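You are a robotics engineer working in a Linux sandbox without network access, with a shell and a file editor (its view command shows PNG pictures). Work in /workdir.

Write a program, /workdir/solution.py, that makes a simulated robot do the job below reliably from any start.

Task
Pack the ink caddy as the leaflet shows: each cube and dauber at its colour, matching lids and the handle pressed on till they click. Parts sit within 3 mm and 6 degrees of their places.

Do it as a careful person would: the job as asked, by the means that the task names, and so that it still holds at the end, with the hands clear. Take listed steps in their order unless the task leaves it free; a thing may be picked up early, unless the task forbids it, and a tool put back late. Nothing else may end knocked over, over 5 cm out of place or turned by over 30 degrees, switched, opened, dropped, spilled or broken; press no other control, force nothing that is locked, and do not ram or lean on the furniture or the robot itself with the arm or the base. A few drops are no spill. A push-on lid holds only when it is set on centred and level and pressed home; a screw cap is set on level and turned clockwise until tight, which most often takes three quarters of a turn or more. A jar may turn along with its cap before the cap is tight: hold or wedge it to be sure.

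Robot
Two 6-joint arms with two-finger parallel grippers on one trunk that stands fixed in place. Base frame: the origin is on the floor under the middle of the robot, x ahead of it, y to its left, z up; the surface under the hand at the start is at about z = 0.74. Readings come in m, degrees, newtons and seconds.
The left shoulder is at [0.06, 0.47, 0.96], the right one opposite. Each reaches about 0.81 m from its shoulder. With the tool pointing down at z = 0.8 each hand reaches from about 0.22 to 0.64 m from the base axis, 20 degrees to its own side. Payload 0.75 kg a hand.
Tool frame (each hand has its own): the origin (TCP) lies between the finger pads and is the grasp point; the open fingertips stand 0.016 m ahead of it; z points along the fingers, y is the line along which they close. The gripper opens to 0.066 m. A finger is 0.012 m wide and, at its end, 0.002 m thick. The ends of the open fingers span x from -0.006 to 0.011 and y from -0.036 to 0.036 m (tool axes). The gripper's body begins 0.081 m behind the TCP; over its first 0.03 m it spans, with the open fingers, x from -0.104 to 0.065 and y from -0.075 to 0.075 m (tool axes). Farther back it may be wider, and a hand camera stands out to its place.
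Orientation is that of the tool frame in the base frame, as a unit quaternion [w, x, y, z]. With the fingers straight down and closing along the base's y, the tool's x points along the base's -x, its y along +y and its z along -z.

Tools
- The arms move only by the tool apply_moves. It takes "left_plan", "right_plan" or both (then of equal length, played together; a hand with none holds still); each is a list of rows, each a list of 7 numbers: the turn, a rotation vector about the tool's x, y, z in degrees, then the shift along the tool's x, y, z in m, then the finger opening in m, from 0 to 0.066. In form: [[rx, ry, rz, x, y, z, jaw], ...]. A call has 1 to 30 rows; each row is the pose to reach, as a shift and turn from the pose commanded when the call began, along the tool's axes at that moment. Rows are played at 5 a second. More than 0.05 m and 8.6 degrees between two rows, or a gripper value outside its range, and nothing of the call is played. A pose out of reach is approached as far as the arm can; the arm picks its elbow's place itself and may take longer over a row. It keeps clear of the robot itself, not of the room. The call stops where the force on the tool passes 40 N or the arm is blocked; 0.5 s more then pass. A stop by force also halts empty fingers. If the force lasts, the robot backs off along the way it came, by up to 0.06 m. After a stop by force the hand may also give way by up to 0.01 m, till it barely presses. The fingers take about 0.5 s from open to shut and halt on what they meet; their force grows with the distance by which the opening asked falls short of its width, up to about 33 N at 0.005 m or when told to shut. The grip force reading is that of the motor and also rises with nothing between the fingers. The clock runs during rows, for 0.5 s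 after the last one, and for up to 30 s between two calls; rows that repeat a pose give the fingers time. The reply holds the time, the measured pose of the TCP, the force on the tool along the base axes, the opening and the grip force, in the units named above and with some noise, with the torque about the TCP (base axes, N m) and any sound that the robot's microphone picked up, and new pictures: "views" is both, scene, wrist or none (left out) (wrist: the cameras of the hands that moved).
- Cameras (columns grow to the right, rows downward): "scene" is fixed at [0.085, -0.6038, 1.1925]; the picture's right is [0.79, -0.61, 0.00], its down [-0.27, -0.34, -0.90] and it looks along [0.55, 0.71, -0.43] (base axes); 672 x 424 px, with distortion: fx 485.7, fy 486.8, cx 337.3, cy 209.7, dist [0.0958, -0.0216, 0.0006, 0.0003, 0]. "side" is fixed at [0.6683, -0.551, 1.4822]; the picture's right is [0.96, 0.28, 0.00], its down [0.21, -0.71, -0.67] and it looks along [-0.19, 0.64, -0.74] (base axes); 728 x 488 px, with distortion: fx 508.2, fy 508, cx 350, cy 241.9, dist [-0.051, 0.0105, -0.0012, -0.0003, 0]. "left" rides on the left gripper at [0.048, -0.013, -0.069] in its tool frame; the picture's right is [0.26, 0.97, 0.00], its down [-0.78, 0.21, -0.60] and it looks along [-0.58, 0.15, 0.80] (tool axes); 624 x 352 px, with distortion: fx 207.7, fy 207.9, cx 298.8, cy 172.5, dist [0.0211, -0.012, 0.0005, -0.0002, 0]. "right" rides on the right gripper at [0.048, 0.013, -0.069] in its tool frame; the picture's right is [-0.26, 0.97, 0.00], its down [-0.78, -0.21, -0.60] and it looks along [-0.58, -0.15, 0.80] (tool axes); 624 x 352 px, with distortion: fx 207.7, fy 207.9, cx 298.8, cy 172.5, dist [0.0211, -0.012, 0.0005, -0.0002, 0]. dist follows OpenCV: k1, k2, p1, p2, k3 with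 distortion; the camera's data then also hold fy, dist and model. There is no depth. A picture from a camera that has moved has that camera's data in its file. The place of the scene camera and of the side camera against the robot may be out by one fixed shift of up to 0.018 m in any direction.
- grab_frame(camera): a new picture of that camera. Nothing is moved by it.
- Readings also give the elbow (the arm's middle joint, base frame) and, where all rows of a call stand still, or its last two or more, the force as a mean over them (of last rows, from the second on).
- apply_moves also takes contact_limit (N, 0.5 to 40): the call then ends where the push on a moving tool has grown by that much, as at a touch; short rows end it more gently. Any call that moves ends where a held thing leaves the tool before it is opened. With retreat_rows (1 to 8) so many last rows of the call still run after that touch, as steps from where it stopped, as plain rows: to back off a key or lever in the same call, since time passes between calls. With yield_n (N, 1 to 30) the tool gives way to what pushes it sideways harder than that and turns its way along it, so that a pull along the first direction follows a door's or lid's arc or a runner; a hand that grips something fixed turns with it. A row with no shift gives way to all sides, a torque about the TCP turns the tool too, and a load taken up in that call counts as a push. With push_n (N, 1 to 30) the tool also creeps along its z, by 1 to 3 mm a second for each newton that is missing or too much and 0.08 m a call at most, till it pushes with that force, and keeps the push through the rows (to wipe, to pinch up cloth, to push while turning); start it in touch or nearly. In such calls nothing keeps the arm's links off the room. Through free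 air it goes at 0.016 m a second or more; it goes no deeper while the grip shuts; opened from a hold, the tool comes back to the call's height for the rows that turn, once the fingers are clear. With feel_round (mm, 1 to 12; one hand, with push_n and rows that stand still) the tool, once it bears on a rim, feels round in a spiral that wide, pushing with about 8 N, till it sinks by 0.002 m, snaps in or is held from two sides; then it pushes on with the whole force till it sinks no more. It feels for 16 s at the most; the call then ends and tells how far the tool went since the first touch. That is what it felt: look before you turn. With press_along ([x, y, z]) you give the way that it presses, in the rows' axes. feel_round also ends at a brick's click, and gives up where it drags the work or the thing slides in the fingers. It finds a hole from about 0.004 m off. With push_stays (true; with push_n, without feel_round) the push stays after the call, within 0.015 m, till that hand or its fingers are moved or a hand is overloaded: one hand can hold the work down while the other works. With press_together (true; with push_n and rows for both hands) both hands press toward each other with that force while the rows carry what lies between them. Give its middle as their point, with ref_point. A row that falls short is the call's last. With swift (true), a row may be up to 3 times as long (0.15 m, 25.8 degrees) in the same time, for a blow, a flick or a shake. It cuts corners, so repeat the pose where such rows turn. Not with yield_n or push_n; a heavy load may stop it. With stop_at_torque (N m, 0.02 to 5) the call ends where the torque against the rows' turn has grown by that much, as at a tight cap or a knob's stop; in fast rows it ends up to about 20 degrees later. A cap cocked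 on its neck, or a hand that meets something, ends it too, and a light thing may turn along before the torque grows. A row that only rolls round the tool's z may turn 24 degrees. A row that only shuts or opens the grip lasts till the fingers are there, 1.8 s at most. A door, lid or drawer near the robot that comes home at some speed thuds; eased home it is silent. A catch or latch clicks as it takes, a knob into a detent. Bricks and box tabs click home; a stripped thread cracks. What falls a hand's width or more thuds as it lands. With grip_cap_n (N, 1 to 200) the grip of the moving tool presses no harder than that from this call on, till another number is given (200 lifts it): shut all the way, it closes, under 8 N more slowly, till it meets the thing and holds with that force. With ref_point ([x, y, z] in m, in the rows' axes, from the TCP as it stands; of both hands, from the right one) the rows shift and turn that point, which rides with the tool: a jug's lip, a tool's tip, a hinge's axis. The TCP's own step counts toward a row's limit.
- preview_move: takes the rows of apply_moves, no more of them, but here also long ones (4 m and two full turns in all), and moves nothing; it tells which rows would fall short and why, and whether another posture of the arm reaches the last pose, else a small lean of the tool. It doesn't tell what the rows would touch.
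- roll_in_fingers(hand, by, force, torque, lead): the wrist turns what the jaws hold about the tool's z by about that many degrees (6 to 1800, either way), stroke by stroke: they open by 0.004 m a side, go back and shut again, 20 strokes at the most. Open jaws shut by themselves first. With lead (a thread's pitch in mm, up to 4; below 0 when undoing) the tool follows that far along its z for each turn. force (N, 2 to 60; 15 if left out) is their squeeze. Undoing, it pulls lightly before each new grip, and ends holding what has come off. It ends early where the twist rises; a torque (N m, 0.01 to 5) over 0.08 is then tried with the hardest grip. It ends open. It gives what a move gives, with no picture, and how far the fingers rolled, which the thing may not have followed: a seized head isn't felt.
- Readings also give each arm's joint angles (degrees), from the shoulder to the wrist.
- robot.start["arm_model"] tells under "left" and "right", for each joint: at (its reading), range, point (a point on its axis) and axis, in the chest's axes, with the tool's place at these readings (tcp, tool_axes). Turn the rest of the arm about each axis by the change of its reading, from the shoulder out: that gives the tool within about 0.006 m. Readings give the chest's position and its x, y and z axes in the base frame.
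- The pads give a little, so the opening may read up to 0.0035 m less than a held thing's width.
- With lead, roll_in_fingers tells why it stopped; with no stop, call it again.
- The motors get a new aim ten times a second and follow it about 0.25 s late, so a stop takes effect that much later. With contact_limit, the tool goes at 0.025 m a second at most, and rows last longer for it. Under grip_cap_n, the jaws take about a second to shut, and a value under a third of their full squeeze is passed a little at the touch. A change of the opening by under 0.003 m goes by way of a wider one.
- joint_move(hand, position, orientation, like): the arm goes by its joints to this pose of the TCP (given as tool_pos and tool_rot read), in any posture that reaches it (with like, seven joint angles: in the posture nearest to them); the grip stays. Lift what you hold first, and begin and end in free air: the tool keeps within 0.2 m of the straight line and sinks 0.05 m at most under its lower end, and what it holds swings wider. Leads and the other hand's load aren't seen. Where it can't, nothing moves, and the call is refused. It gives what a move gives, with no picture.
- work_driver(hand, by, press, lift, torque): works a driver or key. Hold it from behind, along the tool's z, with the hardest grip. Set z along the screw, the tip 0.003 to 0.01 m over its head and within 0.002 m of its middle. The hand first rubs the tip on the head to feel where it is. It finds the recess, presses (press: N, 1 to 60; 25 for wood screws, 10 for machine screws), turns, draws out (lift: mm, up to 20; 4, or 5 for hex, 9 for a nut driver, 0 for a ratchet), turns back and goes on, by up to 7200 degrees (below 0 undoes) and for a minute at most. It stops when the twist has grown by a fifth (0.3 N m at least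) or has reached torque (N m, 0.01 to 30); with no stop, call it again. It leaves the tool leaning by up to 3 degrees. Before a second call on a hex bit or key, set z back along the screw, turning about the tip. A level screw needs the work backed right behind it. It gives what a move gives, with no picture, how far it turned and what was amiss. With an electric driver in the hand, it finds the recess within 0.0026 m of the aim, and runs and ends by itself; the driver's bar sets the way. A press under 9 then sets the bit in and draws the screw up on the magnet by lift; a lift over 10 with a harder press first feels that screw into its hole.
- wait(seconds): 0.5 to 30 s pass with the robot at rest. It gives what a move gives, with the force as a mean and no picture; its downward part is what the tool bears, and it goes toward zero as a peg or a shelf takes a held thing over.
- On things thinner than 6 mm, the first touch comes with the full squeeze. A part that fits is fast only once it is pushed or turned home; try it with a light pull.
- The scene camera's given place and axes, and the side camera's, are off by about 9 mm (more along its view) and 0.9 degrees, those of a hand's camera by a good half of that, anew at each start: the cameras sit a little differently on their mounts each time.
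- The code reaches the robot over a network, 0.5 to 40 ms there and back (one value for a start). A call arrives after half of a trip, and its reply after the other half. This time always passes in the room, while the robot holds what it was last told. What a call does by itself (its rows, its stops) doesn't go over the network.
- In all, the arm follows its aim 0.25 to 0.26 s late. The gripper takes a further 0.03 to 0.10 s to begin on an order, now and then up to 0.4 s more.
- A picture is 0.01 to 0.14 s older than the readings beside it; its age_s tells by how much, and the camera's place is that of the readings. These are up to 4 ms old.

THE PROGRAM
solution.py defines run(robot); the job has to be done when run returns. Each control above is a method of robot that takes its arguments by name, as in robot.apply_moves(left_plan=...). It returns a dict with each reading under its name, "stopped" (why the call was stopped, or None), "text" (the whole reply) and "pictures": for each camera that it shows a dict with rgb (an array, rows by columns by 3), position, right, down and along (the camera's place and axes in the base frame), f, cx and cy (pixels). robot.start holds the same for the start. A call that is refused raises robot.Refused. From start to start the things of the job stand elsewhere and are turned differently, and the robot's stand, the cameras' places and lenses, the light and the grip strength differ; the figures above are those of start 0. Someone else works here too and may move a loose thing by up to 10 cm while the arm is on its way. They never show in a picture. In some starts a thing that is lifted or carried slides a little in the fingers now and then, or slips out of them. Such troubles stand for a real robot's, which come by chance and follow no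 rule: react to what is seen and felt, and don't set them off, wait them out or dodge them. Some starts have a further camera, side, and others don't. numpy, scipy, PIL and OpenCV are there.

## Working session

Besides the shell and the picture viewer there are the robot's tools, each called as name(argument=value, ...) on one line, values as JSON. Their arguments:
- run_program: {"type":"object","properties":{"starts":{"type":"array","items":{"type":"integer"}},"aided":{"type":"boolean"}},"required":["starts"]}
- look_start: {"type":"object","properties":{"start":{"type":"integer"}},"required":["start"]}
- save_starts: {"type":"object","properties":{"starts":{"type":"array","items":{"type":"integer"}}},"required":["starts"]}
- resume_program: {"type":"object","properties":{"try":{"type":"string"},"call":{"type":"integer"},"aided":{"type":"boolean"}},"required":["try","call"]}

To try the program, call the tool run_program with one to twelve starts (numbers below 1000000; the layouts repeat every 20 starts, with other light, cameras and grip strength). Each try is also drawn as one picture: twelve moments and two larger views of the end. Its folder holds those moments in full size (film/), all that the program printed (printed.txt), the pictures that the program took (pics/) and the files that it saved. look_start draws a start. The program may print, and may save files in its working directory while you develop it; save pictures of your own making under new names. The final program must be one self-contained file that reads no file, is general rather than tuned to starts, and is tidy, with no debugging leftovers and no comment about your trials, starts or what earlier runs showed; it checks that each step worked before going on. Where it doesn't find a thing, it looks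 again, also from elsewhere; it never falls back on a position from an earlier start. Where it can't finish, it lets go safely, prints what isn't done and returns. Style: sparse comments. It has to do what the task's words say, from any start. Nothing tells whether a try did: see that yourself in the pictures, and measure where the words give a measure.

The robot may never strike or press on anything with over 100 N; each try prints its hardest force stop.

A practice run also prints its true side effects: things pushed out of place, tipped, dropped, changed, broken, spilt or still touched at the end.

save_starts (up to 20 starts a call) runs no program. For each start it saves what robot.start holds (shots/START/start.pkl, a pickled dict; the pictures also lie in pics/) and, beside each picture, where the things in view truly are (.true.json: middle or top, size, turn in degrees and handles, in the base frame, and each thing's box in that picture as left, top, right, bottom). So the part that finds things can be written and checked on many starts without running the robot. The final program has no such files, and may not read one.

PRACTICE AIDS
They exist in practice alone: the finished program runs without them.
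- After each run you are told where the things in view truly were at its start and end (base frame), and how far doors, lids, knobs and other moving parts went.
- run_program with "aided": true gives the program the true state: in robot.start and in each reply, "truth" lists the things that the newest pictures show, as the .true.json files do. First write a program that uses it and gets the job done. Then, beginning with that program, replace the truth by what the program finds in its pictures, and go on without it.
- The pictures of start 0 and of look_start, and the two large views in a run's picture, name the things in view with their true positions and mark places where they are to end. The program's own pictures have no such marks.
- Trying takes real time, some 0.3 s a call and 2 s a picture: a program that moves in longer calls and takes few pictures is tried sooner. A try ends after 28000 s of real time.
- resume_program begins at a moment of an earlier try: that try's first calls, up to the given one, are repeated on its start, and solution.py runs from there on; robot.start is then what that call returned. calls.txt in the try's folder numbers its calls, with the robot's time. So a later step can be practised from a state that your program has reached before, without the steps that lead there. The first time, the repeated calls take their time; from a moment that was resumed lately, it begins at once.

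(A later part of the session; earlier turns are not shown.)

```bash
cd /workdir && cat src/f_parts.py src/g_arm.py
```

```text
# ---------------------------------------------------------------- the parts

def chroma(rgb):
    rgb = np.asarray(rgb, float)
    return rgb - rgb.mean(-1, keepdims=True)


PALETTE = {"red": (190, 45, 55), "orange": (220, 120, 45), "yellow": (220, 190, 45),
           "green": (70, 145, 65), "blue": (55, 120, 200), "purple": (120, 65, 170)}
TINT = {colour: unit(chroma(rgb)) for colour, rgb in PALETTE.items()}
WOOD, WALNUT = unit(chroma((200, 160, 115))), unit((0.85, -0.8, -0.6))
FACES = np.array([X, Y, -X, -Y])


def stack_edges(eye, levels, contrast, corner=0.0):
    """Outline of a convex stack of squares, each given by its half width and height in millimetres."""
    half, z = np.array(levels).T * MM
    sides = [(FACES @ eye - half[i]) * (z[i + 1] - z[i]) + (eye[2] - z[i]) * (half[i] - half[i + 1]) > 0
             for i in range(len(z) - 1)]
    front = np.array([np.full(4, eye[2] < z[0]), *sides, np.full(4, eye[2] > z[-1])])
    rows = []
    for k, i in itertools.product(range(4), range(len(z))):
        out, along = FACES[k], FACES[(k + 1) % 4]
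        if front[i, k] != front[i + 1, k]:
            middle, end = out * half[i] + z[i] * Z, along * (half[i] - corner)
            rows.append(line_edge(middle - end, middle + end, unit(z.mean() * Z - middle), contrast, 7))
        if i and front[i, k] != front[i, (k + 1) % 4]:
            a, b = [(out + along) * (half[j] - corner) + z[j] * Z for j in (i - 1, i)]
            aside = unit(np.cross(Z, eye - a))
            aside *= np.sign(aside @ a)
            rows.append(line_edge(a + aside * corner, b + aside * corner, -aside, contrast, int(1 + (b - a)[2] / 0.0045)))
    return np.vstack(rows)


def box_edges(eye, box, contrast, counts, corner):
    """Outline of an upright box with rounded edges, with so many samples on those along x, y and z."""
    centre, half, axes = box.pose[:3, 3], box.half - corner, np.eye(3)
    rows = [np.zeros((0, 12))]
    for k, s, t in itertools.product(range(3), (1, -1), (1, -1)):
        i, j = (k + 1) % 3, (k + 2) % 3
        if counts[k] and (s * (eye - centre)[i] > half[i]) != (t * (eye - centre)[j] > half[j]):
            middle, end = centre + s * half[i] * axes[i] + t * half[j] * axes[j], half[k] * axes[k]
            aside = unit(np.cross(end, eye - middle))
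            aside *= np.sign(aside @ (middle - centre))
            rows.append(line_edge(middle + corner * aside - end, middle + corner * aside + end, -aside, contrast, counts[k]))
    return np.vstack(rows)


def rod_edges(eye, radius, heights, contrast):
    toward, swing = np.arctan2(eye[1], eye[0]), np.arccos(min(radius / np.hypot(*eye[:2]), 1))
    outs = [np.array([np.cos(a), np.sin(a), 0]) for a in (toward - swing, toward + swing)]
    return np.vstack([edge_rows(out * radius + np.outer(heights, Z), Z, -out, contrast) for out in outs])


def arc_edges(eye, radius, height, inward, contrast, angles=(-50, -25, 0, 25, 50)):
    a = np.arctan2(eye[1], eye[0]) + rad(angles)
    out = np.c_[np.cos(a), np.sin(a), 0 * a]
    return edge_rows(out * radius + height * Z, np.cross(Z, out), inward, contrast)


def dome_edges(eye, radius, bottom, top, contrast):
    size = np.array([radius, radius, top - bottom])
    sight = (eye - bottom * Z) / size
    way, distance = unit(sight), norm(sight)
    across, a = unit(np.cross(way, Z)), rad(np.arange(0, 181, 18))[:, None]
    ball = way / distance + np.sqrt(max(1 - distance ** -2, 0)) * (np.cos(a) * across + np.sin(a) * np.cross(across, way))
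    points, normals = ball * size + bottom * Z, unit(ball / size)
    return edge_rows(points, unit(np.cross(normals, eye - points)), -normals, contrast)


def face_spots(half, height, ticks):
    """Points and normals on the four sides of a square prism, given in millimetres."""
    return np.array([[*(out * half + np.cross(Z, out) * tick + height * Z) * MM, *out] for out in FACES for tick in ticks])


def plate_spots(height, up, ticks):
    return np.array([[x * MM, y * MM, height * MM, 0, 0, up] for x in ticks for y in ticks])


def ring_spots(radius, height, rise=0):
    out = -circle_edge(np.zeros(3), 1, DARK, 8)[:, 6:9]
    return np.c_[(out * radius + height * Z) * MM, out * np.cos(rad(rise)) + Z * np.sin(rad(rise))]


def tilted(tilts, headings, spins):
    return np.array([rz(rad(h)) @ ry(rad(t)) @ rz(rad(s)) for t in tilts for h in headings for s in spins])


SPINS, COMPASS, PITCHES = range(0, 90, 15), range(0, 360, 15), np.arange(-180, 180, 7.5)


class Grasp:
    """The fingertips at x, z (millimetres) of a piece of a part, with the tool pitched from that piece's axis."""

    def __init__(self, pitch, x, z, width, piece=np.eye(4), overhung=False):
        self.pitch, self.width, self.piece, self.overhung = pitch, width, piece, overhung
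        self.tool = piece @ pointing((x * np.sign(pitch) * MM, 0, z * MM), 0, pitch) @ shift(*-TIP)

    def way_out(self, tool):
        return -tool[:3, 2] if self.overhung else upward(tool)

    def centred(self, hold):
        """The pads centre the piece and turn it square to them."""
        held = hold @ self.piece
        z = unit(held[:3, 2] * [1, 0, 1])
        return frame(np.c_[np.cross(Y, z), Y, z], held[:3, 3] * [1, 0, 1]) @ inv(self.piece)


class Part:
    """A thing to pack. Its frame has z up from the middle of its foot.

    pinch: where the fingertips go, by the tool's pitch; pitches: those with which it can be set in
    depth: how far it sinks into its place; marking: where else the caddy bears its colour
    slack: how far off its middle it may have been taken
    presses: the forces to try until it clicks
    skin: spots on its surface, by their colour
    attitudes: how it may lie, in groups; mishaps: how else, once it has been handled
    """

    sides, round, clicks, presses, pitches, slack, looseness, tile = 4, False, False, [], (-10, 38), [0], 1, 1000

    def __init__(self, colour=None):
        self.colour, self.shade, self.tint = colour, colour, TINT.get(colour)
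        self.pose = self.place = self.marking = None
        self.lost, self.packed, self.handled, self.moves, self.doubts = True, False, False, 0, 0
        self.spins = frame(rz(np.arange(self.sides) * 2 * np.pi / self.sides))
        self.crust = np.vstack([box.crust(6 * MM) for box in self.boxes])
        x, z = (np.interp(abs(PITCHES), list(self.pinch), values) for values in zip(*self.pinch.values()))
        self.grasps = [Grasp(*spot, self.width) for spot in zip(PITCHES, x, z)]

    def __str__(self):
        return " ".join(filter(None, (self.colour, type(self).__name__.lower())))

    @property
    def middle(self):
        return apply(self.pose, self.height / 2 * Z)

    def bright_edges(self, eye):
        """The edges that no shadow can imitate."""
        return self.edges(eye)

    def fit(self, views, pose, pivot, sigma, screens=()):
        """Fits the part's pose, which may shift and turn about the pivot's axes by some sigma."""
        inside = inv(pivot) @ pose

        def placed(model):
            return lambda eye: edges_at(inside, model(apply(inv(inside), eye)))
        rough = fit_pose(views, placed(self.bright_edges), pivot, 2 * sigma, (6, 4, 3, 2), screens)
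        fine = fit_pose(views, placed(self.edges), rough.pose, sigma, (2, 2), screens, pivot)
        return Fit(fine.pose @ inside, np.sqrt(rough.share * fine.share), fine.count, hidden=fine.hidden)

    def fit_held(self, views, tool, hold):
        """How the part sits between the fingertips, in which it may have slid and turned."""
        best, lead = Fit(hold), -np.inf
        down, pivot = -unit(tool[2, :3] * [1, 0, 1]), shift(*TIP)
        for along, sunk, angle in itertools.product(self.slack, (0, 3.5, -3.5, 7, -7, 10.5, -10.5), (0, 12, -12, 26, -26)):
            start = frame(ry(rad(angle)), TIP + sunk * MM * down) @ inv(pivot) @ hold @ shift(along * MM)
            odds = abs(along) / 80 + abs(sunk) / 120 + abs(angle) / 200
            if 1 - odds - abs(along) / 80 > lead:
                fit = self.fit(views, tool @ start, tool @ pivot, spread([1.5, 6, 1.5], [2.5, 0.7, 2.5]))
                if fit.share - odds > lead:
                    best, lead = Fit(inv(tool) @ fit.pose, fit.share), fit.share - odds
        return best

    def aside(self, caddy, tool):
        """How far beside its place it hovers, to show against the caddy's white."""
        return 12 * MM * tool[:3, 0]

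    def solids(self, pose):
        return [box.placed(pose) for box in self.boxes]

    def like(self, pose, other):
        """Of the poses that look the same as this one, the nearest to the other."""
        R = pose[:3, :3].T @ other[:3, :3]
        spin = np.arctan2(R[1, 0] - R[0, 1], R[0, 0] + R[1, 1])
        return pose @ frame(rz(spin if self.round else spin - wrap(spin, 2 * np.pi / self.sides)))

    def rests(self, spot):
        """Poses in which the part can be put down at a spot, upright or on its side."""
        turns = np.r_[tilted([0], [0], range(0, 360 // self.sides, 30)), tilted([90], range(0, 360, 30), [90])]
        middles = spot - np.outer(apply(frame(turns), self.hull - self.height / 2 * Z)[..., 2].min(1), Z)
        return frame(turns, middles - turns[..., 2] * self.height / 2)


class Cube(Part):
    width, height, depth = 33 * MM, 20 * MM, 6 * MM
    pinch = {0: (0, 7.8), 45: (0, 11), 135: (0, 11), 180: (0, 5)}
    boxes = [block(16.5, 16.5, 0, 13.2), block(14, 14, 13.2, 19.7)]
    hull = np.vstack([box.corners for box in boxes])
    painted = tinged = boxes[1]
    skin = {None: np.r_[plate_spots(19.7, 1, (-9, 0, 9)), face_spots(14, 15.5, (-7, 7))],
            "black": np.r_[face_spots(16.5, 9.5, (-11, 0, 11)), plate_spots(0, -1, (-10, 0, 10))]}
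    attitudes = [tilted([0], [0], SPINS), tilted([20], range(0, 360, 30), SPINS), tilted([90], COMPASS, [0])]
    mishaps = [tilted([45], range(0, 360, 30), SPINS), tilted([180], [0], SPINS)]

    def bright_edges(self, eye):
        pad = stack_edges(eye, [(14.05, 13.2), (14.05, 16.4), (12.1, 19.7)], self.tint)
        return pad[~block(16, 16, 0, 12.5).hides(pad[:, :3], eye)]

    def edges(self, eye):
        body = stack_edges(eye, [(16.4, 0), (16.5, 13.2)], DARK)
        return np.vstack([body[~block(14, 14, 13.2, 17).hides(body[:, :3], eye, 1.5 * MM)], self.bright_edges(eye)])

    def way_in(self, corner):
        """One corner dips into the pocket and slides to its walls; then the cube is levelled."""
        def tipped(along, up, tilt):
            pivot = corner * self.width / 2
            return frame(turn(np.cross(Z, corner) * rad(tilt)), pivot + (corner * along + Z * up) * MM) @ shift(*-pivot)
        return [(tipped(-2, 10, 5), 0 * Z), (tipped(-2, 3, 5), -5 * Z), (tipped(1.5, 3, 5), 0.5 * corner - 5 * Z),
                (tipped(1, 0, 0), 0.5 * corner - 6 * Z), (shift(), -8 * Z)]


class Lid(Part):
    width, height, depth, clicks, presses = 33.3 * MM, 10.6 * MM, 5.3 * MM, True, [15]
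    pinch = {0: (0, 2.4), 45: (0, 5.8), 135: (0, 5.8), 180: (0, 8.2)}
    boxes = [block(16.4, 16.4, 0, 10.6)]
    hull = boxes[0].corners
    painted = tinged = boxes[0]
    skin = {None: np.r_[plate_spots(10.6, 1, (-12.5, 12.5)), ring_spots(13.5, 10.6, 90), face_spots(16.4, 5, (-10, 0, 10)),
                        plate_spots(0, -1, (-11, 11)), ring_spots(6, 0, -90)],
            "label": ring_spots(7.5, 10.6, 90)}
    attitudes = [tilted([0], [0], SPINS), tilted([18], range(0, 360, 30), SPINS), tilted([180], [0], SPINS)]
    mishaps = [tilted([45], range(0, 360, 30), SPINS), tilted([90], COMPASS, [0]), tilted([155], range(0, 360, 30), SPINS)]

    def __init__(self, colour):
        super().__init__(colour)
        self.shade = "pale " + colour

    def edges(self, eye):
        outline = stack_edges(eye, [(16.4, 0), (16.4, 10.6)], self.tint, 2.3 * MM)
        if eye[2] < self.height + 0.15 * norm(eye):
            return outline
        return np.vstack([outline, circle_edge(self.height * Z, 10 * MM, unit(-self.tint - 0.7 * DARK))])

    def way_in(self, corner):
        return [(shift(z=8 * MM), 0 * Z), (shift(z=-MM), -3 * Z), (shift(z=-MM), -10 * Z)]


class Dauber(Part):
    width, height, depth, sides, round = 16 * MM, 48 * MM, 12 * MM, 24, True
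    pinch = {0: (0, 30), 30: (0.5, 30), 45: (1.5, 30), 90: (5, 26), 135: (1.5, 20), 180: (0, 18)}
    boxes = [block(7.3, 7.3, 0, 47)]
    hull = np.r_[ring_spots(7.8, 0), ring_spots(7.8, 42), ring_spots(3, 48)][:, :3]
    painted, tinged = block(7, 7, 29, 47), boxes[0]
    skin = {None: np.r_[plate_spots(48, 1, [0]), ring_spots(4.5, 46, 55), ring_spots(7.6, 41, 10), ring_spots(7.8, 32.5)],
            "wood": np.vstack([ring_spots(7.8, height) for height in (3, 10, 17, 24)])}
    attitudes = [tilted([0], [0], [0]), tilted([90], COMPASS, [0]), tilted([66], COMPASS, [0])]
    mishaps = [tilted([45], range(0, 360, 30), [0]), tilted([115], COMPASS, [0])]

    def edges(self, eye):
        endwise = abs(unit(eye - self.height / 2 * Z)[2])
        paint, wood = unit(self.tint - 0.6 * WOOD), unit(WOOD + 0.5 * endwise * DARK)
        body = np.linspace(3, 26, 1 + int(8 * np.sqrt(1 - endwise ** 2))) * MM
        return np.vstack([rod_edges(eye, 7.7 * MM, body, wood), rod_edges(eye, 7.8 * MM, [32 * MM], self.tint),
                          dome_edges(eye, 7.7 * MM, 41 * MM, 48 * MM, self.tint), arc_edges(eye, 7.8 * MM, 29 * MM, Z, paint),
                          arc_edges(eye, 7.5 * MM * np.sign(eye[2]), 0.5 * MM, Z, wood)])

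    def aside(self, caddy, tool):
        return (-24 if self.place[0, 3] > 0 else 24) * MM * caddy[:3, 0]

    def way_in(self, corner):
        return [(shift(z=16 * MM), 0 * Z), (shift(z=7 * MM), 0 * Z), (shift(), -3 * Z)]


class Handle(Part):
    width, height, depth, sides, clicks, presses, pitches = 16 * MM, 91 * MM, 12 * MM, 2, True, [14, 18, 22], (-16, 23)
    pinch = {0: (0, 77), 30: (0, 79)}
    boxes = [block(92, 7.9, 72.7, 90.5), block(4.7, 7.2, 0, 72.7, 87), block(4.7, 7.2, 0, 72.7, -87)]
    hull = np.vstack([box.corners for box in boxes])
    painted = tinged = boxes[0]
    slack, looseness, tile = [0, 6, -6, 12, -12, 18, -18], np.array([0.3, 0.3, 0.3, 1.2, 1.2, 1]), 15
    skin = {None: np.array([[x * MM, y * 7.5 * MM, (90.5 if y == 0 else 81) * MM, 0, y, y == 0] for x in range(-84, 85, 14) for y in (-1, 0, 1)]
                           + [[x * MM, y * 6.8 * MM, z * MM, 0, y, 0] for x in (-87, 87) for y in (-1, 1) for z in (25, 40, 55)])}
    attitudes = [tilted([0], [0], range(0, 180, 4)), tilted([90], range(0, 360, 4), [90])]
    mishaps = [tilted([tilt], range(0, 360, 4), [90]) for tilt in (105, 75, 50)]

    def __init__(self):
        super().__init__()
        self.shade = "walnut"
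        # where it lies flat or stands far away, it is taken by a leg
        leg = flat(87 * MM, 0, np.pi / 2, 0)
        self.grasps = [grasp for grasp in self.grasps if abs(grasp.pitch) <= 30]
        self.grasps += [Grasp(way * pitch, (pitch - 20) / 20, 36, 10.4 * MM, leg, True) for way in (1, -1) for pitch in (45, 52, 60, 75, 90, 105)]

    def edges(self, eye):
        rows = []
        for box, counts, corner in zip(self.boxes, [(24, 8, 4), (0, 0, 14), (0, 0, 14)], (3 * MM, 0, 0)):
            edges = box_edges(eye, box, WALNUT, counts, corner)
            for other in self.boxes:
                if other is not box:
                    edges = edges[~other.hides(edges[:, :3], eye, 1.5 * MM)]
            rows.append(edges)
        return np.vstack(rows)

    def aside(self, caddy, tool):
        return np.zeros(3)

    def way_in(self, corner):
        return [(shift(z=16 * MM), 0 * Z), (shift(z=10 * MM), -4 * Z), (shift(z=6 * MM), -10 * Z), (shift(), -10 * Z)]


# ---------------------------------------------------------------- arm control

class Setback(Exception):
    """A step did not work; the robot withdraws and tries again."""


class CaddyLost(Setback):
    """The caddy has to be sought again."""


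STIFFNESS = np.array([155, 265, 260, 70, 40, 10])


def parking(hand):
    return pointing((0.33, 0.4 * SIDE[hand], 0.98))


def lead(q, sense):
    """How far past these angles the joints are told to go, against weight and friction, when moving in this sense."""
    lower = np.sin(q[1] + q[2])
    weight = -np.array([0, 1.17 * np.sin(q[1] + BEND) + 0.78 * lower, 0.41 * lower, 0, 0, 0])
    return rad(weight + sense * np.array([0.14, 0.38 - 0.56 * weight[1], 0.42, 0.18, 0.2, 0.15]))


def eased(count):
    s = np.arange(1, count + 1) / count
    return s * s * (3 - 2 * s)


def between(A, B, share):
    return frame(A[:3, :3] @ turn(share * turn_of(A[:3, :3].T @ B[:3, :3])), A[:3, 3] + share * (B - A)[:3, 3])


def arc(hand, start, end):
    """A path on which the joints turn evenly."""
    poses = [forward(hand, start + share * (end - start)) for share in np.linspace(0, 1, 9)]
    distance, angle = np.max([apart(A, B) for A, B in zip(poses, poses[1:])], 0)
    return [start + share * (end - start) for share in eased(int(12 * max(distance / 0.032, angle / 7)) + 2)]


def stepped(hand, start, end):
    """The way between two commands, in steps that a row can make."""
    distance, angle = apart(forward(hand, start), forward(hand, end))
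    return np.linspace(start, end, int(max(distance / 0.046, angle / 8)) + 2)[1:]


class Arm:
    """One arm, driven in calibrated coordinates. Its soft joints are told to go past their aims."""

    def __init__(self, robot, hand, calibration):
        self.robot, self.hand, self.calibration = robot, hand, calibration
        self.jaw, self.clicks = OPEN, 0
        self.load = self.hold = self.grasp = None
        self.read(robot.start)
        self.synchronise()

    def read(self, reply):
        self.q = joints_read(self.hand, reply)
        self.reply, self.opening = reply, reply[f"{self.hand}_width"]
        self.listen(reply)

    def listen(self, reply):
        self.clicks += str(reply.get("heard")).count("snap") - str(reply.get("heard")).count("pop")

    def synchronise(self):
        """Makes the commanded pose known, which all rows refer to."""
        self.command = self.q + lead(self.q, 0)
        T = forward(self.hand, self.command)
        x, y, z, w = Rotation.from_matrix(T[:3, :3]).as_quat()
        try:
            self.read(self.robot.joint_move(hand=self.hand, position=T[:3, 3].tolist(), orientation=[w, x, y, z],
                                            like=list(self.reply[f"{self.hand}_joint angles"])))
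        except self.robot.Refused:
            self.command = self.q
        self.aim, self.sense, self.bias, self.force = self.q, np.zeros(6), np.zeros(6), np.zeros(3)

    @property
    def pose(self):
        return self.calibration.tool(self.hand, self.q)

    @property
    def target(self):
        return self.calibration.tool(self.hand, self.aim)

    @property
    def parked(self):
        return apart(self.pose, parking(self.hand))[0] < 0.05

    def joints_for(self, T):
        return self.calibration.joints(self.hand, T)

    def outline(self):
        """Points on the gripper and its load, in the tool's frame."""
        load = [apply(self.hold, self.load.hull)] if self.load else []
        return np.vstack([gripper(max(self.jaw, self.opening)), *load])

    def send(self, commands):
        back = inv(forward(self.hand, self.command))
        steps = [twist_of(back @ forward(self.hand, command)) for command in commands]
        rows = np.array([[*deg(step[:3]), *step[3:], self.jaw] for step in steps]).tolist()
        self.read(self.robot.apply_moves(**{f"{self.hand}_plan": rows}, views="none"))
        self.command, stopped = commands[-1], self.reply["stopped"]
        if "out of reach" in self.reply["text"]:
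            self.calibration.dead_ends[self.hand].append(self.q)
            stopped = stopped or "out of reach"
        if stopped:
            self.synchronise()
        if self.load and self.opening < 0.5 * self.grasp.width:
            self.load.pose, self.load = flat(*self.pose[:2, 3], yaw_of(self.pose @ self.hold)), None
            raise Setback("it has slipped out of the fingers")
        if stopped:
            raise Setback(f"the {self.hand} arm was stopped: {stopped}")

    def give(self, q, force):
        """The joints' deflection when the fingertips push with this force."""
        T, J = forward(self.hand, q), jacobian(self.hand, q)
        push = T[:3, :3].T @ force
        return J.T @ np.r_[np.cross(TIP, push), push] / STIFFNESS

    def play(self, path, forces=None):
        """Follows a path of joint angles, in free air or pushing with these forces."""
        commands, last = [], self.aim
        for k, q in enumerate(path):
            going = abs(q - last) > rad(0.05)
            self.sense, last = np.where(going, np.sign(q - last), self.sense), np.where(going, q, last)
            commands.append(q + lead(q, self.sense) + self.bias + (0 if forces is None else self.give(q, forces[k])))
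        rows = [row for a, b in zip([self.command, *commands], [*commands, commands[-1]]) for row in stepped(self.hand, a, b)]
        for k in range(0, len(rows), 30):
            self.send(rows[k:k + 30])
        self.aim, self.force = path[-1], np.zeros(3) if forces is None else forces[-1]
        if forces is None:
            if apart(self.pose, self.target)[0] > 0.02:
                self.synchronise()
                raise Setback(f"the {self.hand} arm was held up")
            self.bias, self.aim = np.clip(self.bias + 0.6 * (self.aim - self.q), *rad([-1.5, 1.5])), self.q

    def line(self, A, B, step=0.02):
        """A straight path, with rows of at most this length."""
        distance, angle = apart(A, B)
        return [self.joints_for(between(A, B, share)) for share in eased(int(1.5 * max(distance / step, angle / 5)) + 1)]

    def slide(self, T, step=0.02):
        self.play(self.line(self.target, T, step))

    def settle(self, T):
        for _ in range(4):
            self.slide(T, 0.01)
            if norm((self.pose - T)[:2, 3]) < 0.6 * MM:
                break

    def work(self, stages, step=2 * MM):
        """Moves the tool slowly, in touch with something, through stages that each give a pose and a force."""
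        path, forces = [], []
        for (A, a), (B, b) in zip([(self.target, self.force), *stages], stages):
            distance, angle = apart(A, B)
            count = int(max(distance / step, angle / 1.5, norm(b - a) / 5)) + 1
            shares = np.minimum(np.arange(1, count + 2) / count, 1)
            path += [self.joints_for(between(A, B, s)) for s in shares]
            forces += [a + s * (b - a) for s in shares]
        self.play(path, forces)

    def relax(self, force=0 * Z):
        """Takes the push off, or down to this force, without pulling back."""
        self.aim, self.sense = self.q, np.zeros(6)
        self.play([self.q] * 2, [force] * 2)

    def grip(self, opening):
        self.jaw = opening
        self.send([self.command] * 2)

    def picture(self):
        reply = self.robot.grab_frame(camera=self.hand)
        self.listen(reply)
        return View(reply["pictures"][self.hand], self.hand, self.q, self.opening)

    def look(self):
        view = self.picture()
        self.calibration.place(view)
        hide_fingers(view, self.calibration.mounts[self.hand])
        return view
```

```bash
cd /workdir && cat src/h_scene.py src/i_plan.py
```

```text
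# ---------------------------------------------------------------- what is where

JITTER = np.r_[np.zeros((1, 6)), np.random.default_rng(0).normal(size=(120, 6))]
HALO = unit(np.array([way for way in itertools.product((-1, -0.4, 0.4, 1), repeat=3) if max(map(abs, way)) == 1]))
HALO /= abs(HALO).max(1, keepdims=True)
WORKTOP, STAND = Box(shift(0.5, 0, TABLE - 0.05), (0.6, 0.9, 0.05)), Box(shift(0, 0, 0.8), (0.178, 0.7, 0.043))
WAYS = rz(rad(range(0, 360, 45)))[:, :2, 0]
FOUND, SURE = 0.3, 0.45


def top_of(boxes, points, grow=0.0):
    """Height of the highest of these upright boxes at each point, or of the table."""
    height = np.full(points.shape[:-1], TABLE)
    for box in boxes:
        inside = abs((points - box.pose[:3, 3]) @ box.pose[:3, :2]) < box.half[:2] + grow
        height = np.maximum(height, (inside[..., 0] & inside[..., 1]) * (box.pose[2, 3] + box.half[2]))
    return height


def better(*finds):
    return max(finds, key=lambda find: find[1])


class Scene:
    """Where everything was last seen."""

    def __init__(self):
        self.mats, self.handle = both_mats(), Handle()
        self.cubes, self.lids, self.daubers = ([kind(colour) for colour in HUES] for kind in (Cube, Lid, Dauber))
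        self.steps = [self.cubes, self.lids, self.daubers, [self.handle]]
        self.parts = sum(self.steps, [])
        self.caddy = self.leaflet = None

    def floors(self):
        return [mat.felt.placed(mat.pose) for mat in self.mats.values() if mat.pose is not None]

    def holders(self):
        holders = [box.placed(mat.pose) for mat in self.mats.values() if mat.pose is not None for box in mat.holders]
        return holders + [box.placed(self.caddy) for box in CADDY_BOXES if self.caddy is not None]

    def things(self, but=None, lost_too=False):
        parts = [part for part in self.parts if part is not but and part.pose is not None and (lost_too or not part.lost)]
        return [box for part in parts for box in part.solids(part.pose)]

    def cargo(self):
        return [box for part in self.parts if part.packed for box in part.solids(part.place)]

    def obstacles(self, but=None):
        leaflet = [] if self.leaflet is None else [LEAFLET.placed(self.leaflet)]
        return [STAND, *leaflet, *self.holders(), *self.things(but, lost_too=True)]

    def assign(self, slots):
        self.handle.place, self.handle.marking = shift(z=DECK), CADDY_BOXES[0]
        for cube, lid, dauber in zip(self.cubes, self.lids, self.daubers):
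            slot = slots[cube.colour]
            cube.place, lid.place = shift(*pocket(slot)), shift(*pocket(slot, POCKET_FLOOR + 14.4 * MM))
            dauber.place = shift(*hole(slot, DECK))
            cube.marking = lid.marking = dauber.marking = block(17, 38, 20, 39, 56 * slot[0], 41 * slot[1])

    def put_caddy(self, pose):
        self.caddy = flat(*pose[:2, 3], yaw_of(pose))
        for part in self.parts:
            if part.packed:
                part.pose = self.caddy @ part.place

    def note_packed(self, part):
        part.pose, part.lost, part.packed = self.caddy @ part.place, False, True

    def follow_caddy(self, view, screens=()):
        """The caddy's pose as this view has it."""
        screens = [*self.screens(None, self.caddy), *screens]
        best = Fit(None)
        for step in [(0, 0), *(5 * MM * WAYS), *(11 * MM * WAYS)]:
            fit = fit_pose([view], caddy_edges, self.caddy @ shift(*step), spread(1.5, 4), (8, 6, 4, 3, 2, 2), screens)
            best = max(best, fit, key=lambda fit: fit.share * (fit.count > 20))
            if best.share > 0.62:
                break
        if best.share < 0.52:
            raise CaddyLost("the caddy is not where it was")
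        self.put_caddy(best.pose)
        return best.pose

    def likeness(self, part, poses, views):
        """How well the colours in the views agree with the part at each pose, from 0 to 1, and how much of it is in view."""
        halo = apply(part.painted.pose, HALO * (part.painted.half + 3.5 * MM))
        groups = [(spots[:, :3], spots[:, 3:], shade or part.shade) for shade, spots in part.skin.items()]
        score, shown = 1, []
        for spots, normals, shade in groups + [(halo, None, part.shade)]:
            points = apply(poses, spots)
            bare = 1 if normals is None else points[..., 2] > top_of(self.holders(), points, -2 * MM) - MM
            agreed = weights = seen = np.zeros(len(poses))
            for view in views:
                pixels = view.project(points)
                free = view.usable(pixels)
                if not free.any():
                    continue
                eye = (view.pose[:3, 3] - poses[:, None, :3, 3]) @ poses[:, :3, :3]
                value = view.has(shade, pixels)
                if normals is None:
                    excused = part.marking.placed(self.caddy).hides(2 * points - view.pose[:3, 3], view.pose[:3, 3])
                    value, facing = np.maximum(1 - value, 0.85 * excused), ~part.tinged.hides(2 * spots - eye, eye, 2.5 * MM)
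                else:
                    facing = np.maximum((unit(eye - spots) * normals) @ np.ones(3) - 0.15, 0)
                weight, nearness = facing * bare * free, (0.15 / norm(eye[:, 0], axis=1)) ** 2
                seen = np.maximum(seen, weight.sum(1) / (facing.sum(1) + 1e-6))
                agreed, weights = agreed + nearness * (weight * value).sum(1), weights + nearness * weight.sum(1)
            score = score * ((agreed + 0.1) / (weights + 0.2)) ** (2 if normals is None else 1 if shade == part.shade else 0.5)
            shown.append(seen)
        return score, shown[0]

    def resting(self, part, turns, view, pixel):
        """Poses with these turns in which the part rests on something and its paint shows at the pixel."""
        centre, levels = part.painted.pose[:3, 3], TABLE + np.array([[0], [MAT], [DECK], [SPINE]])
        hull = apply(frame(turns), part.hull - centre)
        lowest = hull[np.arange(len(turns)), hull[..., 2].argmin(1)]
        middles = view.on_plane(pixel, levels - lowest[:, 2])
        caddy = [box.placed(self.caddy) for box in CADDY_BOXES]
        floor, top = top_of(self.floors(), middles + lowest, -8 * MM), top_of(self.floors() + caddy, middles + lowest, 11 * MM)
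        return frame(turns, middles - turns @ centre)[(floor < levels + 2 * MM) & (top > levels - 2 * MM)]

    def unrest(self, part, poses):
        """How far the part would be from resting at each pose: sunk into something, or unsupported on one side."""
        points = apply(poses, part.crust)
        aside = (points - apply(poses, [part.height / 2 * Z]))[..., :2] @ WAYS.T > -4 * MM
        upright = poses[:, 2, 2, None] > 0.99
        clear = np.min([box.distance(points) for box in [WORKTOP, *self.floors()]], 0)
        for box in self.holders():
            clear = np.minimum(clear, np.where(upright, abs(box.distance(points)), box.distance(points)))
        for box in self.things(part):
            if box.distance(poses[:, :3, 3]).min() < 0.05:
                clear = np.minimum(clear, box.distance(points))
        least = clear.min(1)
        return np.where(aside, clear[..., None], 1).min(1).max(1) - least + np.maximum(abs(least) - 2.5 * MM, 0)

    def possible(self, part, poses):
        """No part is inside another or behind the leaflet, only an upright one can be inside a holder, and most lie the right way up."""
        core, page = apply(poses, np.outer([0.15, 0.5, 0.85], part.height * Z)), LEAFLET.placed(self.leaflet)
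        free = (poses[:, 2, 2] > 0.9) | (np.min([box.distance(core) for box in self.holders()], (0, 2)) > MM)
        free &= ~page.hides(core[:, 1] - 6 * MM * X, core[:, 1] - 0.3 * self.leaflet[:3, 0])
        for box in self.things(part):
            free &= box.distance(core[:, 1]) > -MM
        if part is self.handle:
            return free
        usual = np.where(poses[:, 2, 2] > (-0.5 if part.round else 0.5), 1, 0.5)
        return free * usual * (0.5 + 0.5 / (1 + (self.unrest(part, poses) / (3 * MM)) ** 4))

    def merit(self, part, poses, views):
        likeness, shown = self.likeness(part, poses, views)
        looks, merit = likeness * np.minimum(shown / 0.8, 1), np.zeros(len(poses))
        best = np.argsort(-looks)[:20]
        merit[best] = looks[best] * self.possible(part, poses[best])
        return merit

    def screens(self, part, pose):
        """The boxes that may hide some of a thing."""
        boxes = self.things(part) + self.holders() if part else self.things(lost_too=True)
        return [box for box in boxes if box.distance(pose[:3, 3]) < (0.08 if part else 0.15)]

    def lodged(self, part, pose):
        """The handle's place along its bar shows badly from above; while it is in its stand, that gives it."""
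        along, *across = apply(inv(pose), self.seats(self.handle)[0][:3, 3])
        return pose @ shift(along) if part is self.handle and abs(along) < 0.025 and norm(across) < 0.012 else pose

    def refit(self, part, guess, views):
        """Fits a guessed pose to the colours and then to the edges; a level part stays level. Gives the pose and how good it is."""
        pose, level, centre = guess, not 0.04 < abs(guess[2, 2]) < 0.999, part.painted.pose[:3, 3]
        for scale in (1, 0.4):
            steps = JITTER * scale * spread([0, 0, 6], [3.5, 3.5, 0]) * part.looseness
            turns = rz(steps[:, 2]) @ pose[:3, :3]
            poses = frame(turns, apply(pose, centre) + steps[:, 3:] - turns @ centre)
            pose = poses[(self.likeness(part, poses, views)[0] - 0.01 * norm(JITTER, axis=1)).argmax()]
        sigma = spread([0.5, 0.5, 8], [3, 3, 1.5]) if level else spread(15, [3, 3, 2.5])
        starts = self.lodged(part, guess), self.lodged(part, pose)
        fits = [part.fit(views, start, shift(*apply(start, centre)), sigma, self.screens(part, start)) for start in starts]
        merits = self.merit(part, np.array([fit.pose for fit in fits]), views)
        return better(*[(part.like(fit.pose, guess), min(2 * merit, np.sqrt(merit), 1.5 * (1 - fit.hidden) ** 2) * fit.share * (1 if level else 0.9))
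                        for fit, merit in zip(fits, merits)])

    def seats(self, part):
        """Poses in which a holder would keep the part, or in which it may be stuck."""
        stand = [self.mats["right"].pose @ frame(rz(np.pi / 2), SOCKETS[0].pose[0, 3] * X + MAT * Z)] * (part is self.handle)
        rack = [self.mats["left"].pose @ shift(*spot[:2], MAT) for spot in RACK_HOLES] * part.round
        askew = self.caddy @ part.place @ frame(tilted([15], range(0, 360, 45), [0]), part.depth / 2 * Z)
        return [*stand, *rack, self.caddy @ part.place, *(askew if part.handled else [])]

    def shown(self, part, pose, view):
        return self.likeness(part, pose[None], [view])[1][0] > 0.5

    def find(self, part, views, around=(0, 0, 0), within=np.inf):
        """Searches the views for the part, or only so near to a spot. Gives the best pose and how good it is."""
        patches, twins = [], [box for twin in self.parts if twin is not part and twin.colour == part.colour and not twin.lost
                              for box in twin.solids(twin.pose)]
        for view, shade in itertools.product(views, {part.colour or part.shade, part.shade}):
            for pixel, area in view.patches(shade, part.tile):
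                spot, eye = view.on_plane(pixel, TABLE + 0.02), view.pose[:3, 3]
                size = np.sqrt(area) * norm(spot - eye) / view.focal[0] / part.width
                printed = LEAFLET.placed(self.leaflet).hides(view.on_plane(pixel, TABLE + 0.06), eye)
                taken = any(box.hides(view.on_plane(pixel, TABLE), eye) for box in twins)
                near = norm(spot - eye) < 0.45 and abs(spot[1]) < 0.65 and norm((spot - around)[:2]) < within
                if near and 0.3 < size < 3 and not (printed or taken):
                    patches.append((view, pixel))
        best, groups = (None, 0), [[] for _ in part.attitudes + part.mishaps * part.handled]
        groups[0] += [seat for seat in self.seats(part) if norm((seat[:3, 3] - around)[:2]) < within]
        for guesses, turns in zip(groups, part.attitudes + part.mishaps):
            for view, pixel in patches:
                poses = self.resting(part, turns, view, pixel)
                if len(poses):
                    guesses += list(poses[np.argsort(-self.merit(part, poses, [view]))[:3]])
            scores = self.merit(part, np.array(guesses), views) if guesses else []
            for score, guess in sorted(zip(scores, guesses), key=lambda pair: -pair[0])[:3]:
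                if score > max(0.4 * best[1], 0.03):
                    close = sorted(views, key=lambda view: norm((view.pose - guess)[:3, 3]) - self.shown(part, guess, view))
                    best = better(best, self.refit(part, guess, close[:3]))
        return best

    def trace(self, part, guess, views, within):
        """The part's pose, at or within a distance of a guess, and how good it is."""
        pose, score = self.refit(part, guess, views)
        if score < 0.8:
            other, rival = self.find(part, views, guess[:3, 3], within)
            if rival > 1.1 * score:
                return part.like(other, guess), rival
        return pose, score

    def update(self, view, focus):
        """Follows a part and the loose parts around it."""
        spot = focus.middle
        pose, score = self.trace(focus, focus.pose, [view], 0.14)
        focus.pose, focus.lost = (pose, False) if score > FOUND else (focus.pose, True)
        for part in self.parts:
            distance = 0.1 if part.lost else norm(part.middle - spot)
            if not (part is focus or part.packed) and distance < 0.18:
                near = distance < 0.09 and self.shown(part, part.pose, view)
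                pose, score = self.trace(part, part.pose, [view], 0.05) if near else self.find(part, [view], spot, 0.08)
                if score > SURE:
                    part.pose, part.lost = pose, False

    def seated(self, part, view, caddy):
        """Whether the view, which has the caddy at this pose, shows the part in its place; None where that is hidden or glares."""
        goal, eye, spots = caddy @ part.place, view.pose[:3, 3], part.skin[None]
        screens, points = self.screens(part, goal), apply(goal, spots[:, :3])
        facing = np.maximum((unit(eye - points) * (spots[:, 3:] @ goal[:3, :3].T)).sum(1) - 0.15, 0)
        hidden = np.any([box.hides(points, eye, np.clip(box.distance(points).min() / 4 - MM, -MM, 4 * MM)) for box in screens], 0)
        agreed, glare = view.has(part.shade, view.project(points)), sample(view.rgb, view.project(points)).max(1) > 242
        weights = facing * view.shows(points) * ~hidden * np.maximum(agreed, ~glare)
        fit = part.fit([view], goal, goal, spread(2.5, 2), screens)
        distance, angle = apart(goal, part.like(fit.pose, goal))
        if weights.sum() <= 0.5 * facing.sum():
            return None
        return bool(fit.share * np.average(agreed, weights=weights) > 0.34 and distance < 3 * MM and angle < 4)
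# ---------------------------------------------------------------- planning

REGRASP, BERTH = 6, 0.325
BACK = Box(shift(0.9, 0, TABLE), (0.22, 0.9, 0.11))


def gaps(boxes, points):
    """The distance of each box from each set of points."""
    low, high = points.min((0, 1)), points.max((0, 1))
    rows = [box.distance(points).min(1) for box in boxes if box.distance((low + high) / 2) < norm(high - low) / 2 + 0.02]
    return np.array([np.ones(len(points)), *rows])


def trail(caddy, hook, pull):
    """The caddy's poses as a point of it is pulled along the table."""
    poses = [caddy]
    for step in [pull / 12] * 12:
        arm = poses[-1][:3, :3] @ hook * [1, 1, 0]
        R = rz(np.cross(arm, step)[2] / (0.07 ** 2 + arm @ arm))
        poses.append(frame(R @ poses[-1][:3, :3], poses[-1][:3, 3] + step + arm - R @ arm))
    return np.array(poses)


class Move:
    """One hand takes a part from a pose to another, or to its place."""

    def __init__(self, hand, grasp, opening, source, target, packs):
        self.hand, self.grasp, self.opening = hand, grasp, opening
        self.source, self.target, self.packs = source, target, packs


class Planner:
    """Chooses poses by their cost, which is infinite where an arm doesn't reach or the gripper would touch something."""

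    def __init__(self, scene, calibration):
        self.scene, self.calibration = scene, calibration

    def strain(self, hand, tools):
        q = self.calibration.joints(hand, np.array([tools, moved(tools, 0.06 * Z)]))
        slack = deg(np.minimum(q - LOWEST, HIGHEST - q)).min((0, -1))
        shunned = sum(10 * np.exp(-(norm(q[0] - end, axis=-1) / rad(10)) ** 2) for end in self.calibration.dead_ends[hand])
        return np.where(slack > 0, 2 * np.exp(-abs(slack) / 6) + 0.15 * q[0, ..., 5] ** 2 + shunned, np.inf)

    def crowding(self, tools, opening, but=None):
        points = apply(tools, gripper(opening))
        sweep = np.concatenate([points + rise * upward(tools)[:, None] for rise in (0, 0.02, 0.05)], 1)
        below, beside = gaps([WORKTOP, *self.scene.floors()], points), gaps(self.scene.obstacles(but), sweep)
        cost = 1.5 * np.exp(-abs(below) / (3 * MM)).sum(0) + 3 * np.exp(-abs(beside) / (4 * MM)).sum(0)
        return np.where(np.minimum(below.min(0), beside.min(0)) > 0, cost, np.inf)

    def costs(self, part, poses, opening, most_roll=5):
        """The cost of holding the part, by its pose, the hand, the grasp and the side that is taken."""
        tools = poses[:, None, None] @ part.spins @ np.array([[grasp.tool] for grasp in part.grasps])
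        lean, roll = deg(np.arctan2(-tools[..., 2, 0], -tools[..., 2, 2])), deg(np.arcsin(abs(tools[..., 2, 1]).clip(0, 1)))
        worth = (abs(lean) < 62) & (roll < most_roll)
        tools, cost = tools[worth], ((lean[worth] - 12) / 25) ** 2 + (roll[worth] / 14) ** 2
        cost = cost + np.array([self.strain(hand, tools) for hand in SIDE])
        reached = np.isfinite(cost).any(0)
        if reached.any():
            cost[:, reached] += self.crowding(tools[reached], opening, part)
        costs = np.full((2, *worth.shape), np.inf)
        costs[:, worth] = cost
        return costs.swapaxes(0, 1)

    def rests(self, part, opening, avoid=()):
        """Poses of the part at a few clear spots of the table, and their costs."""
        grid = np.stack(np.meshgrid(np.arange(0.26, 0.6, 0.02), np.arange(-0.44, 0.45, 0.02), TABLE), -1).reshape(-1, 3)
        boxes = [*self.scene.floors(), *self.scene.obstacles(part), *avoid]
        room = np.min([box.distance(grid) for box in boxes], 0)
        spots = [grid[(np.minimum(room, 0.08) - 0.2 * norm(grid[:, :2] - anchor, axis=1) + (room > 0.04)).argmax()]
                 for anchor in ((0.34, 0.3), (0.34, -0.3), (0.5, 0))]
        groups = [part.rests(spot) for spot in spots]
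        poses, costs = np.concatenate(groups), np.concatenate([self.costs(part, group, opening) for group in groups])
        costs[gaps(boxes, apply(poses, part.crust)).min(0) < 6 * MM] = np.inf
        return poses, costs

    def plan(self, part, avoid=None):
        """The first move of the cheapest way to the part's place; or, with boxes to avoid, a move to a clear spot."""
        goal = self.scene.caddy @ part.place
        last = self.costs(part, goal[None], part.width + 9 * MM)
        last[:, :, [not part.pitches[0] <= grasp.pitch <= part.pitches[1] for grasp in part.grasps]] = np.inf
        for opening in part.width + np.array([13, 6]) * MM:
            first = self.costs(part, part.pose[None], opening, 32)[0]
            poses, costs, onward = goal[None], last, np.zeros(1)
            if avoid is not None:
                poses, costs = self.rests(part, opening, avoid)
                onward = REGRASP * (poses[:, 2, 2] < 0.5)
            elif not (first.min(-1) + last.min(-1)).min() < REGRASP + first.min() + last.min():
                poses, costs = (np.concatenate(pair) for pair in zip((poses, costs), self.rests(part, opening)))
                between_poses = (costs.min(-1)[:, None] + costs.min(-1)).min((2, 3)) + REGRASP
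                onward = np.r_[0, np.full(len(poses) - 1, np.inf)]
                for _ in range(3):
                    onward = np.minimum(onward, (between_poses + onward).min(1))
            total = first.min(-1) + costs.min(-1) + onward[:, None, None]
            k, hand, way = np.unravel_index(total.argmin(), total.shape)
            if np.isfinite(total.min()):
                source, target = (part.spins[cost[hand, way].argmin()] for cost in (first, costs[k]))
                return Move(list(SIDE)[hand], part.grasps[way], opening, part.pose @ source, poses[k] @ target, avoid is None and k == 0)
        return None

    def rest_for(self, part, hand, grasp):
        """Where a hand can put down the part it holds."""
        poses, costs = self.rests(part, part.width + 13 * MM)
        costs = costs[:, list(SIDE).index(hand), part.grasps.index(grasp)]
        k, side = np.unravel_index(costs.argmin(), costs.shape)
        return poses[k] @ part.spins[side]

    def vantage(self, spot, distance, swerve=0, hands=tuple(SIDE)):
        """The hand and the tool pose that look down on a spot most easily."""
        leans, options = np.arange(0, 46, 5), []
        for hand, short in itertools.product(hands, (0, 0.04, 0.08, 0.14, 0.24, 0.36)):
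            aim = spot + short * unit((parking(hand)[:3, 3] - spot) * [1, 1, 0])
            tools = pointing(aim, bearing(hand, aim) + swerve, leans) @ shift(0.01, 0, -distance)
            costs = self.strain(hand, tools) + self.crowding(tools, OPEN) + (leans / 20) ** 2 + 150 * short
            costs[gaps([BACK], apply(tools, gripper(OPEN))).min(0) < 0] = np.inf
            options += [(cost, hand, tool) for cost, tool in zip(costs, tools)]
        cost, hand, tool = min(options, key=lambda option: option[0])
        if not np.isfinite(cost):
            raise Setback("no arm can look there")
        return hand, tool

    def lookout(self, hand, holder):
        """A pose from which a hand sees both legs of the handle while the other hand, at this pose, sets it in."""
        headings = np.arange(-180, 180, 10)
        tools = pointing(apply(self.scene.caddy, 0.045 * Z), headings, 40) @ shift(0.02, 0, -0.185)
        other = Box(holder @ shift(-0.02, 0, -0.15), (0.09, 0.08, 0.1))
        costs = self.strain(hand, tools) + self.crowding(tools, OPEN) + 4 * np.cos(rad(headings) - yaw_of(self.scene.caddy)) ** 2
        costs += 5 * np.exp(-gaps([other], apply(tools, gripper(OPEN))).min(0) / 0.012)
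        costs += 10 * (SIDE[hand] * np.sin(rad(headings)) > 0.2)
        return tools[costs.argmin()]

    def haul(self):
        """The hole by which to draw the caddy into both arms' reach, the pull, and the poses that it passes."""
        scene, options = self.scene, []
        rim = apply(shift(z=5 * MM), square_edges(np.zeros(3), 0.104, 0.086, DARK, 9)[:, :3])
        taken = [dauber.place[:2, 3] for dauber in scene.daubers if dauber.packed]
        for hook, y in itertools.product(map(hole, SLOTS), np.arange(-0.03, 0.031, 0.015)):
            if not any(norm(hook[:2] - place) < MM for place in taken):
                pull = np.array([BERTH, y, TABLE]) - scene.caddy[:3, 3]
                poses = trail(scene.caddy, hook, pull)
                points = apply(poses[1:], rim)
                loose = [box for part in scene.parts if not (part.lost or part.packed) for box in part.solids(part.pose)]
                cost = abs(poses[-1, 1, 3]) / 0.02 + apart(poses[0], poses[-1])[1] / 15 - poses[0, :3, :3] @ hook @ unit(pull) / 0.05
                cost += 6 * np.exp(-gaps(scene.floors(), points).min() / 0.006) + 2 * (gaps(loose, points).min(1) < 0.012).sum()
                options.append((cost, hook, pull, poses))
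        return min(options, key=lambda option: option[0])[1:]

    def hooking(self, spot, pull):
        """The hand, heading and lean with which the fingertips get from a spot to the end of a pull."""
        leans, options = np.arange(10, 41, 2.5), []
        for hand, swerve in itertools.product(SIDE, (0, 15, -15)):
            heading = bearing(hand, spot) + swerve
            ends = [pointing(end, heading, leans) @ shift(*-TIP) for end in (spot, spot + pull)]
            costs = self.strain(hand, ends[0]) + self.strain(hand, ends[1]) + (leans / 15) ** 2 + abs(heading) / 60
            costs += self.crowding(moved(ends[0], 0.008 * Z), 0)
            options += [(cost, hand, heading, lean) for cost, lean in zip(costs, leans)]
        if not np.isfinite(min(options)[0]):
            raise Setback("no fingertips get there")
        return min(options)[1:]
```

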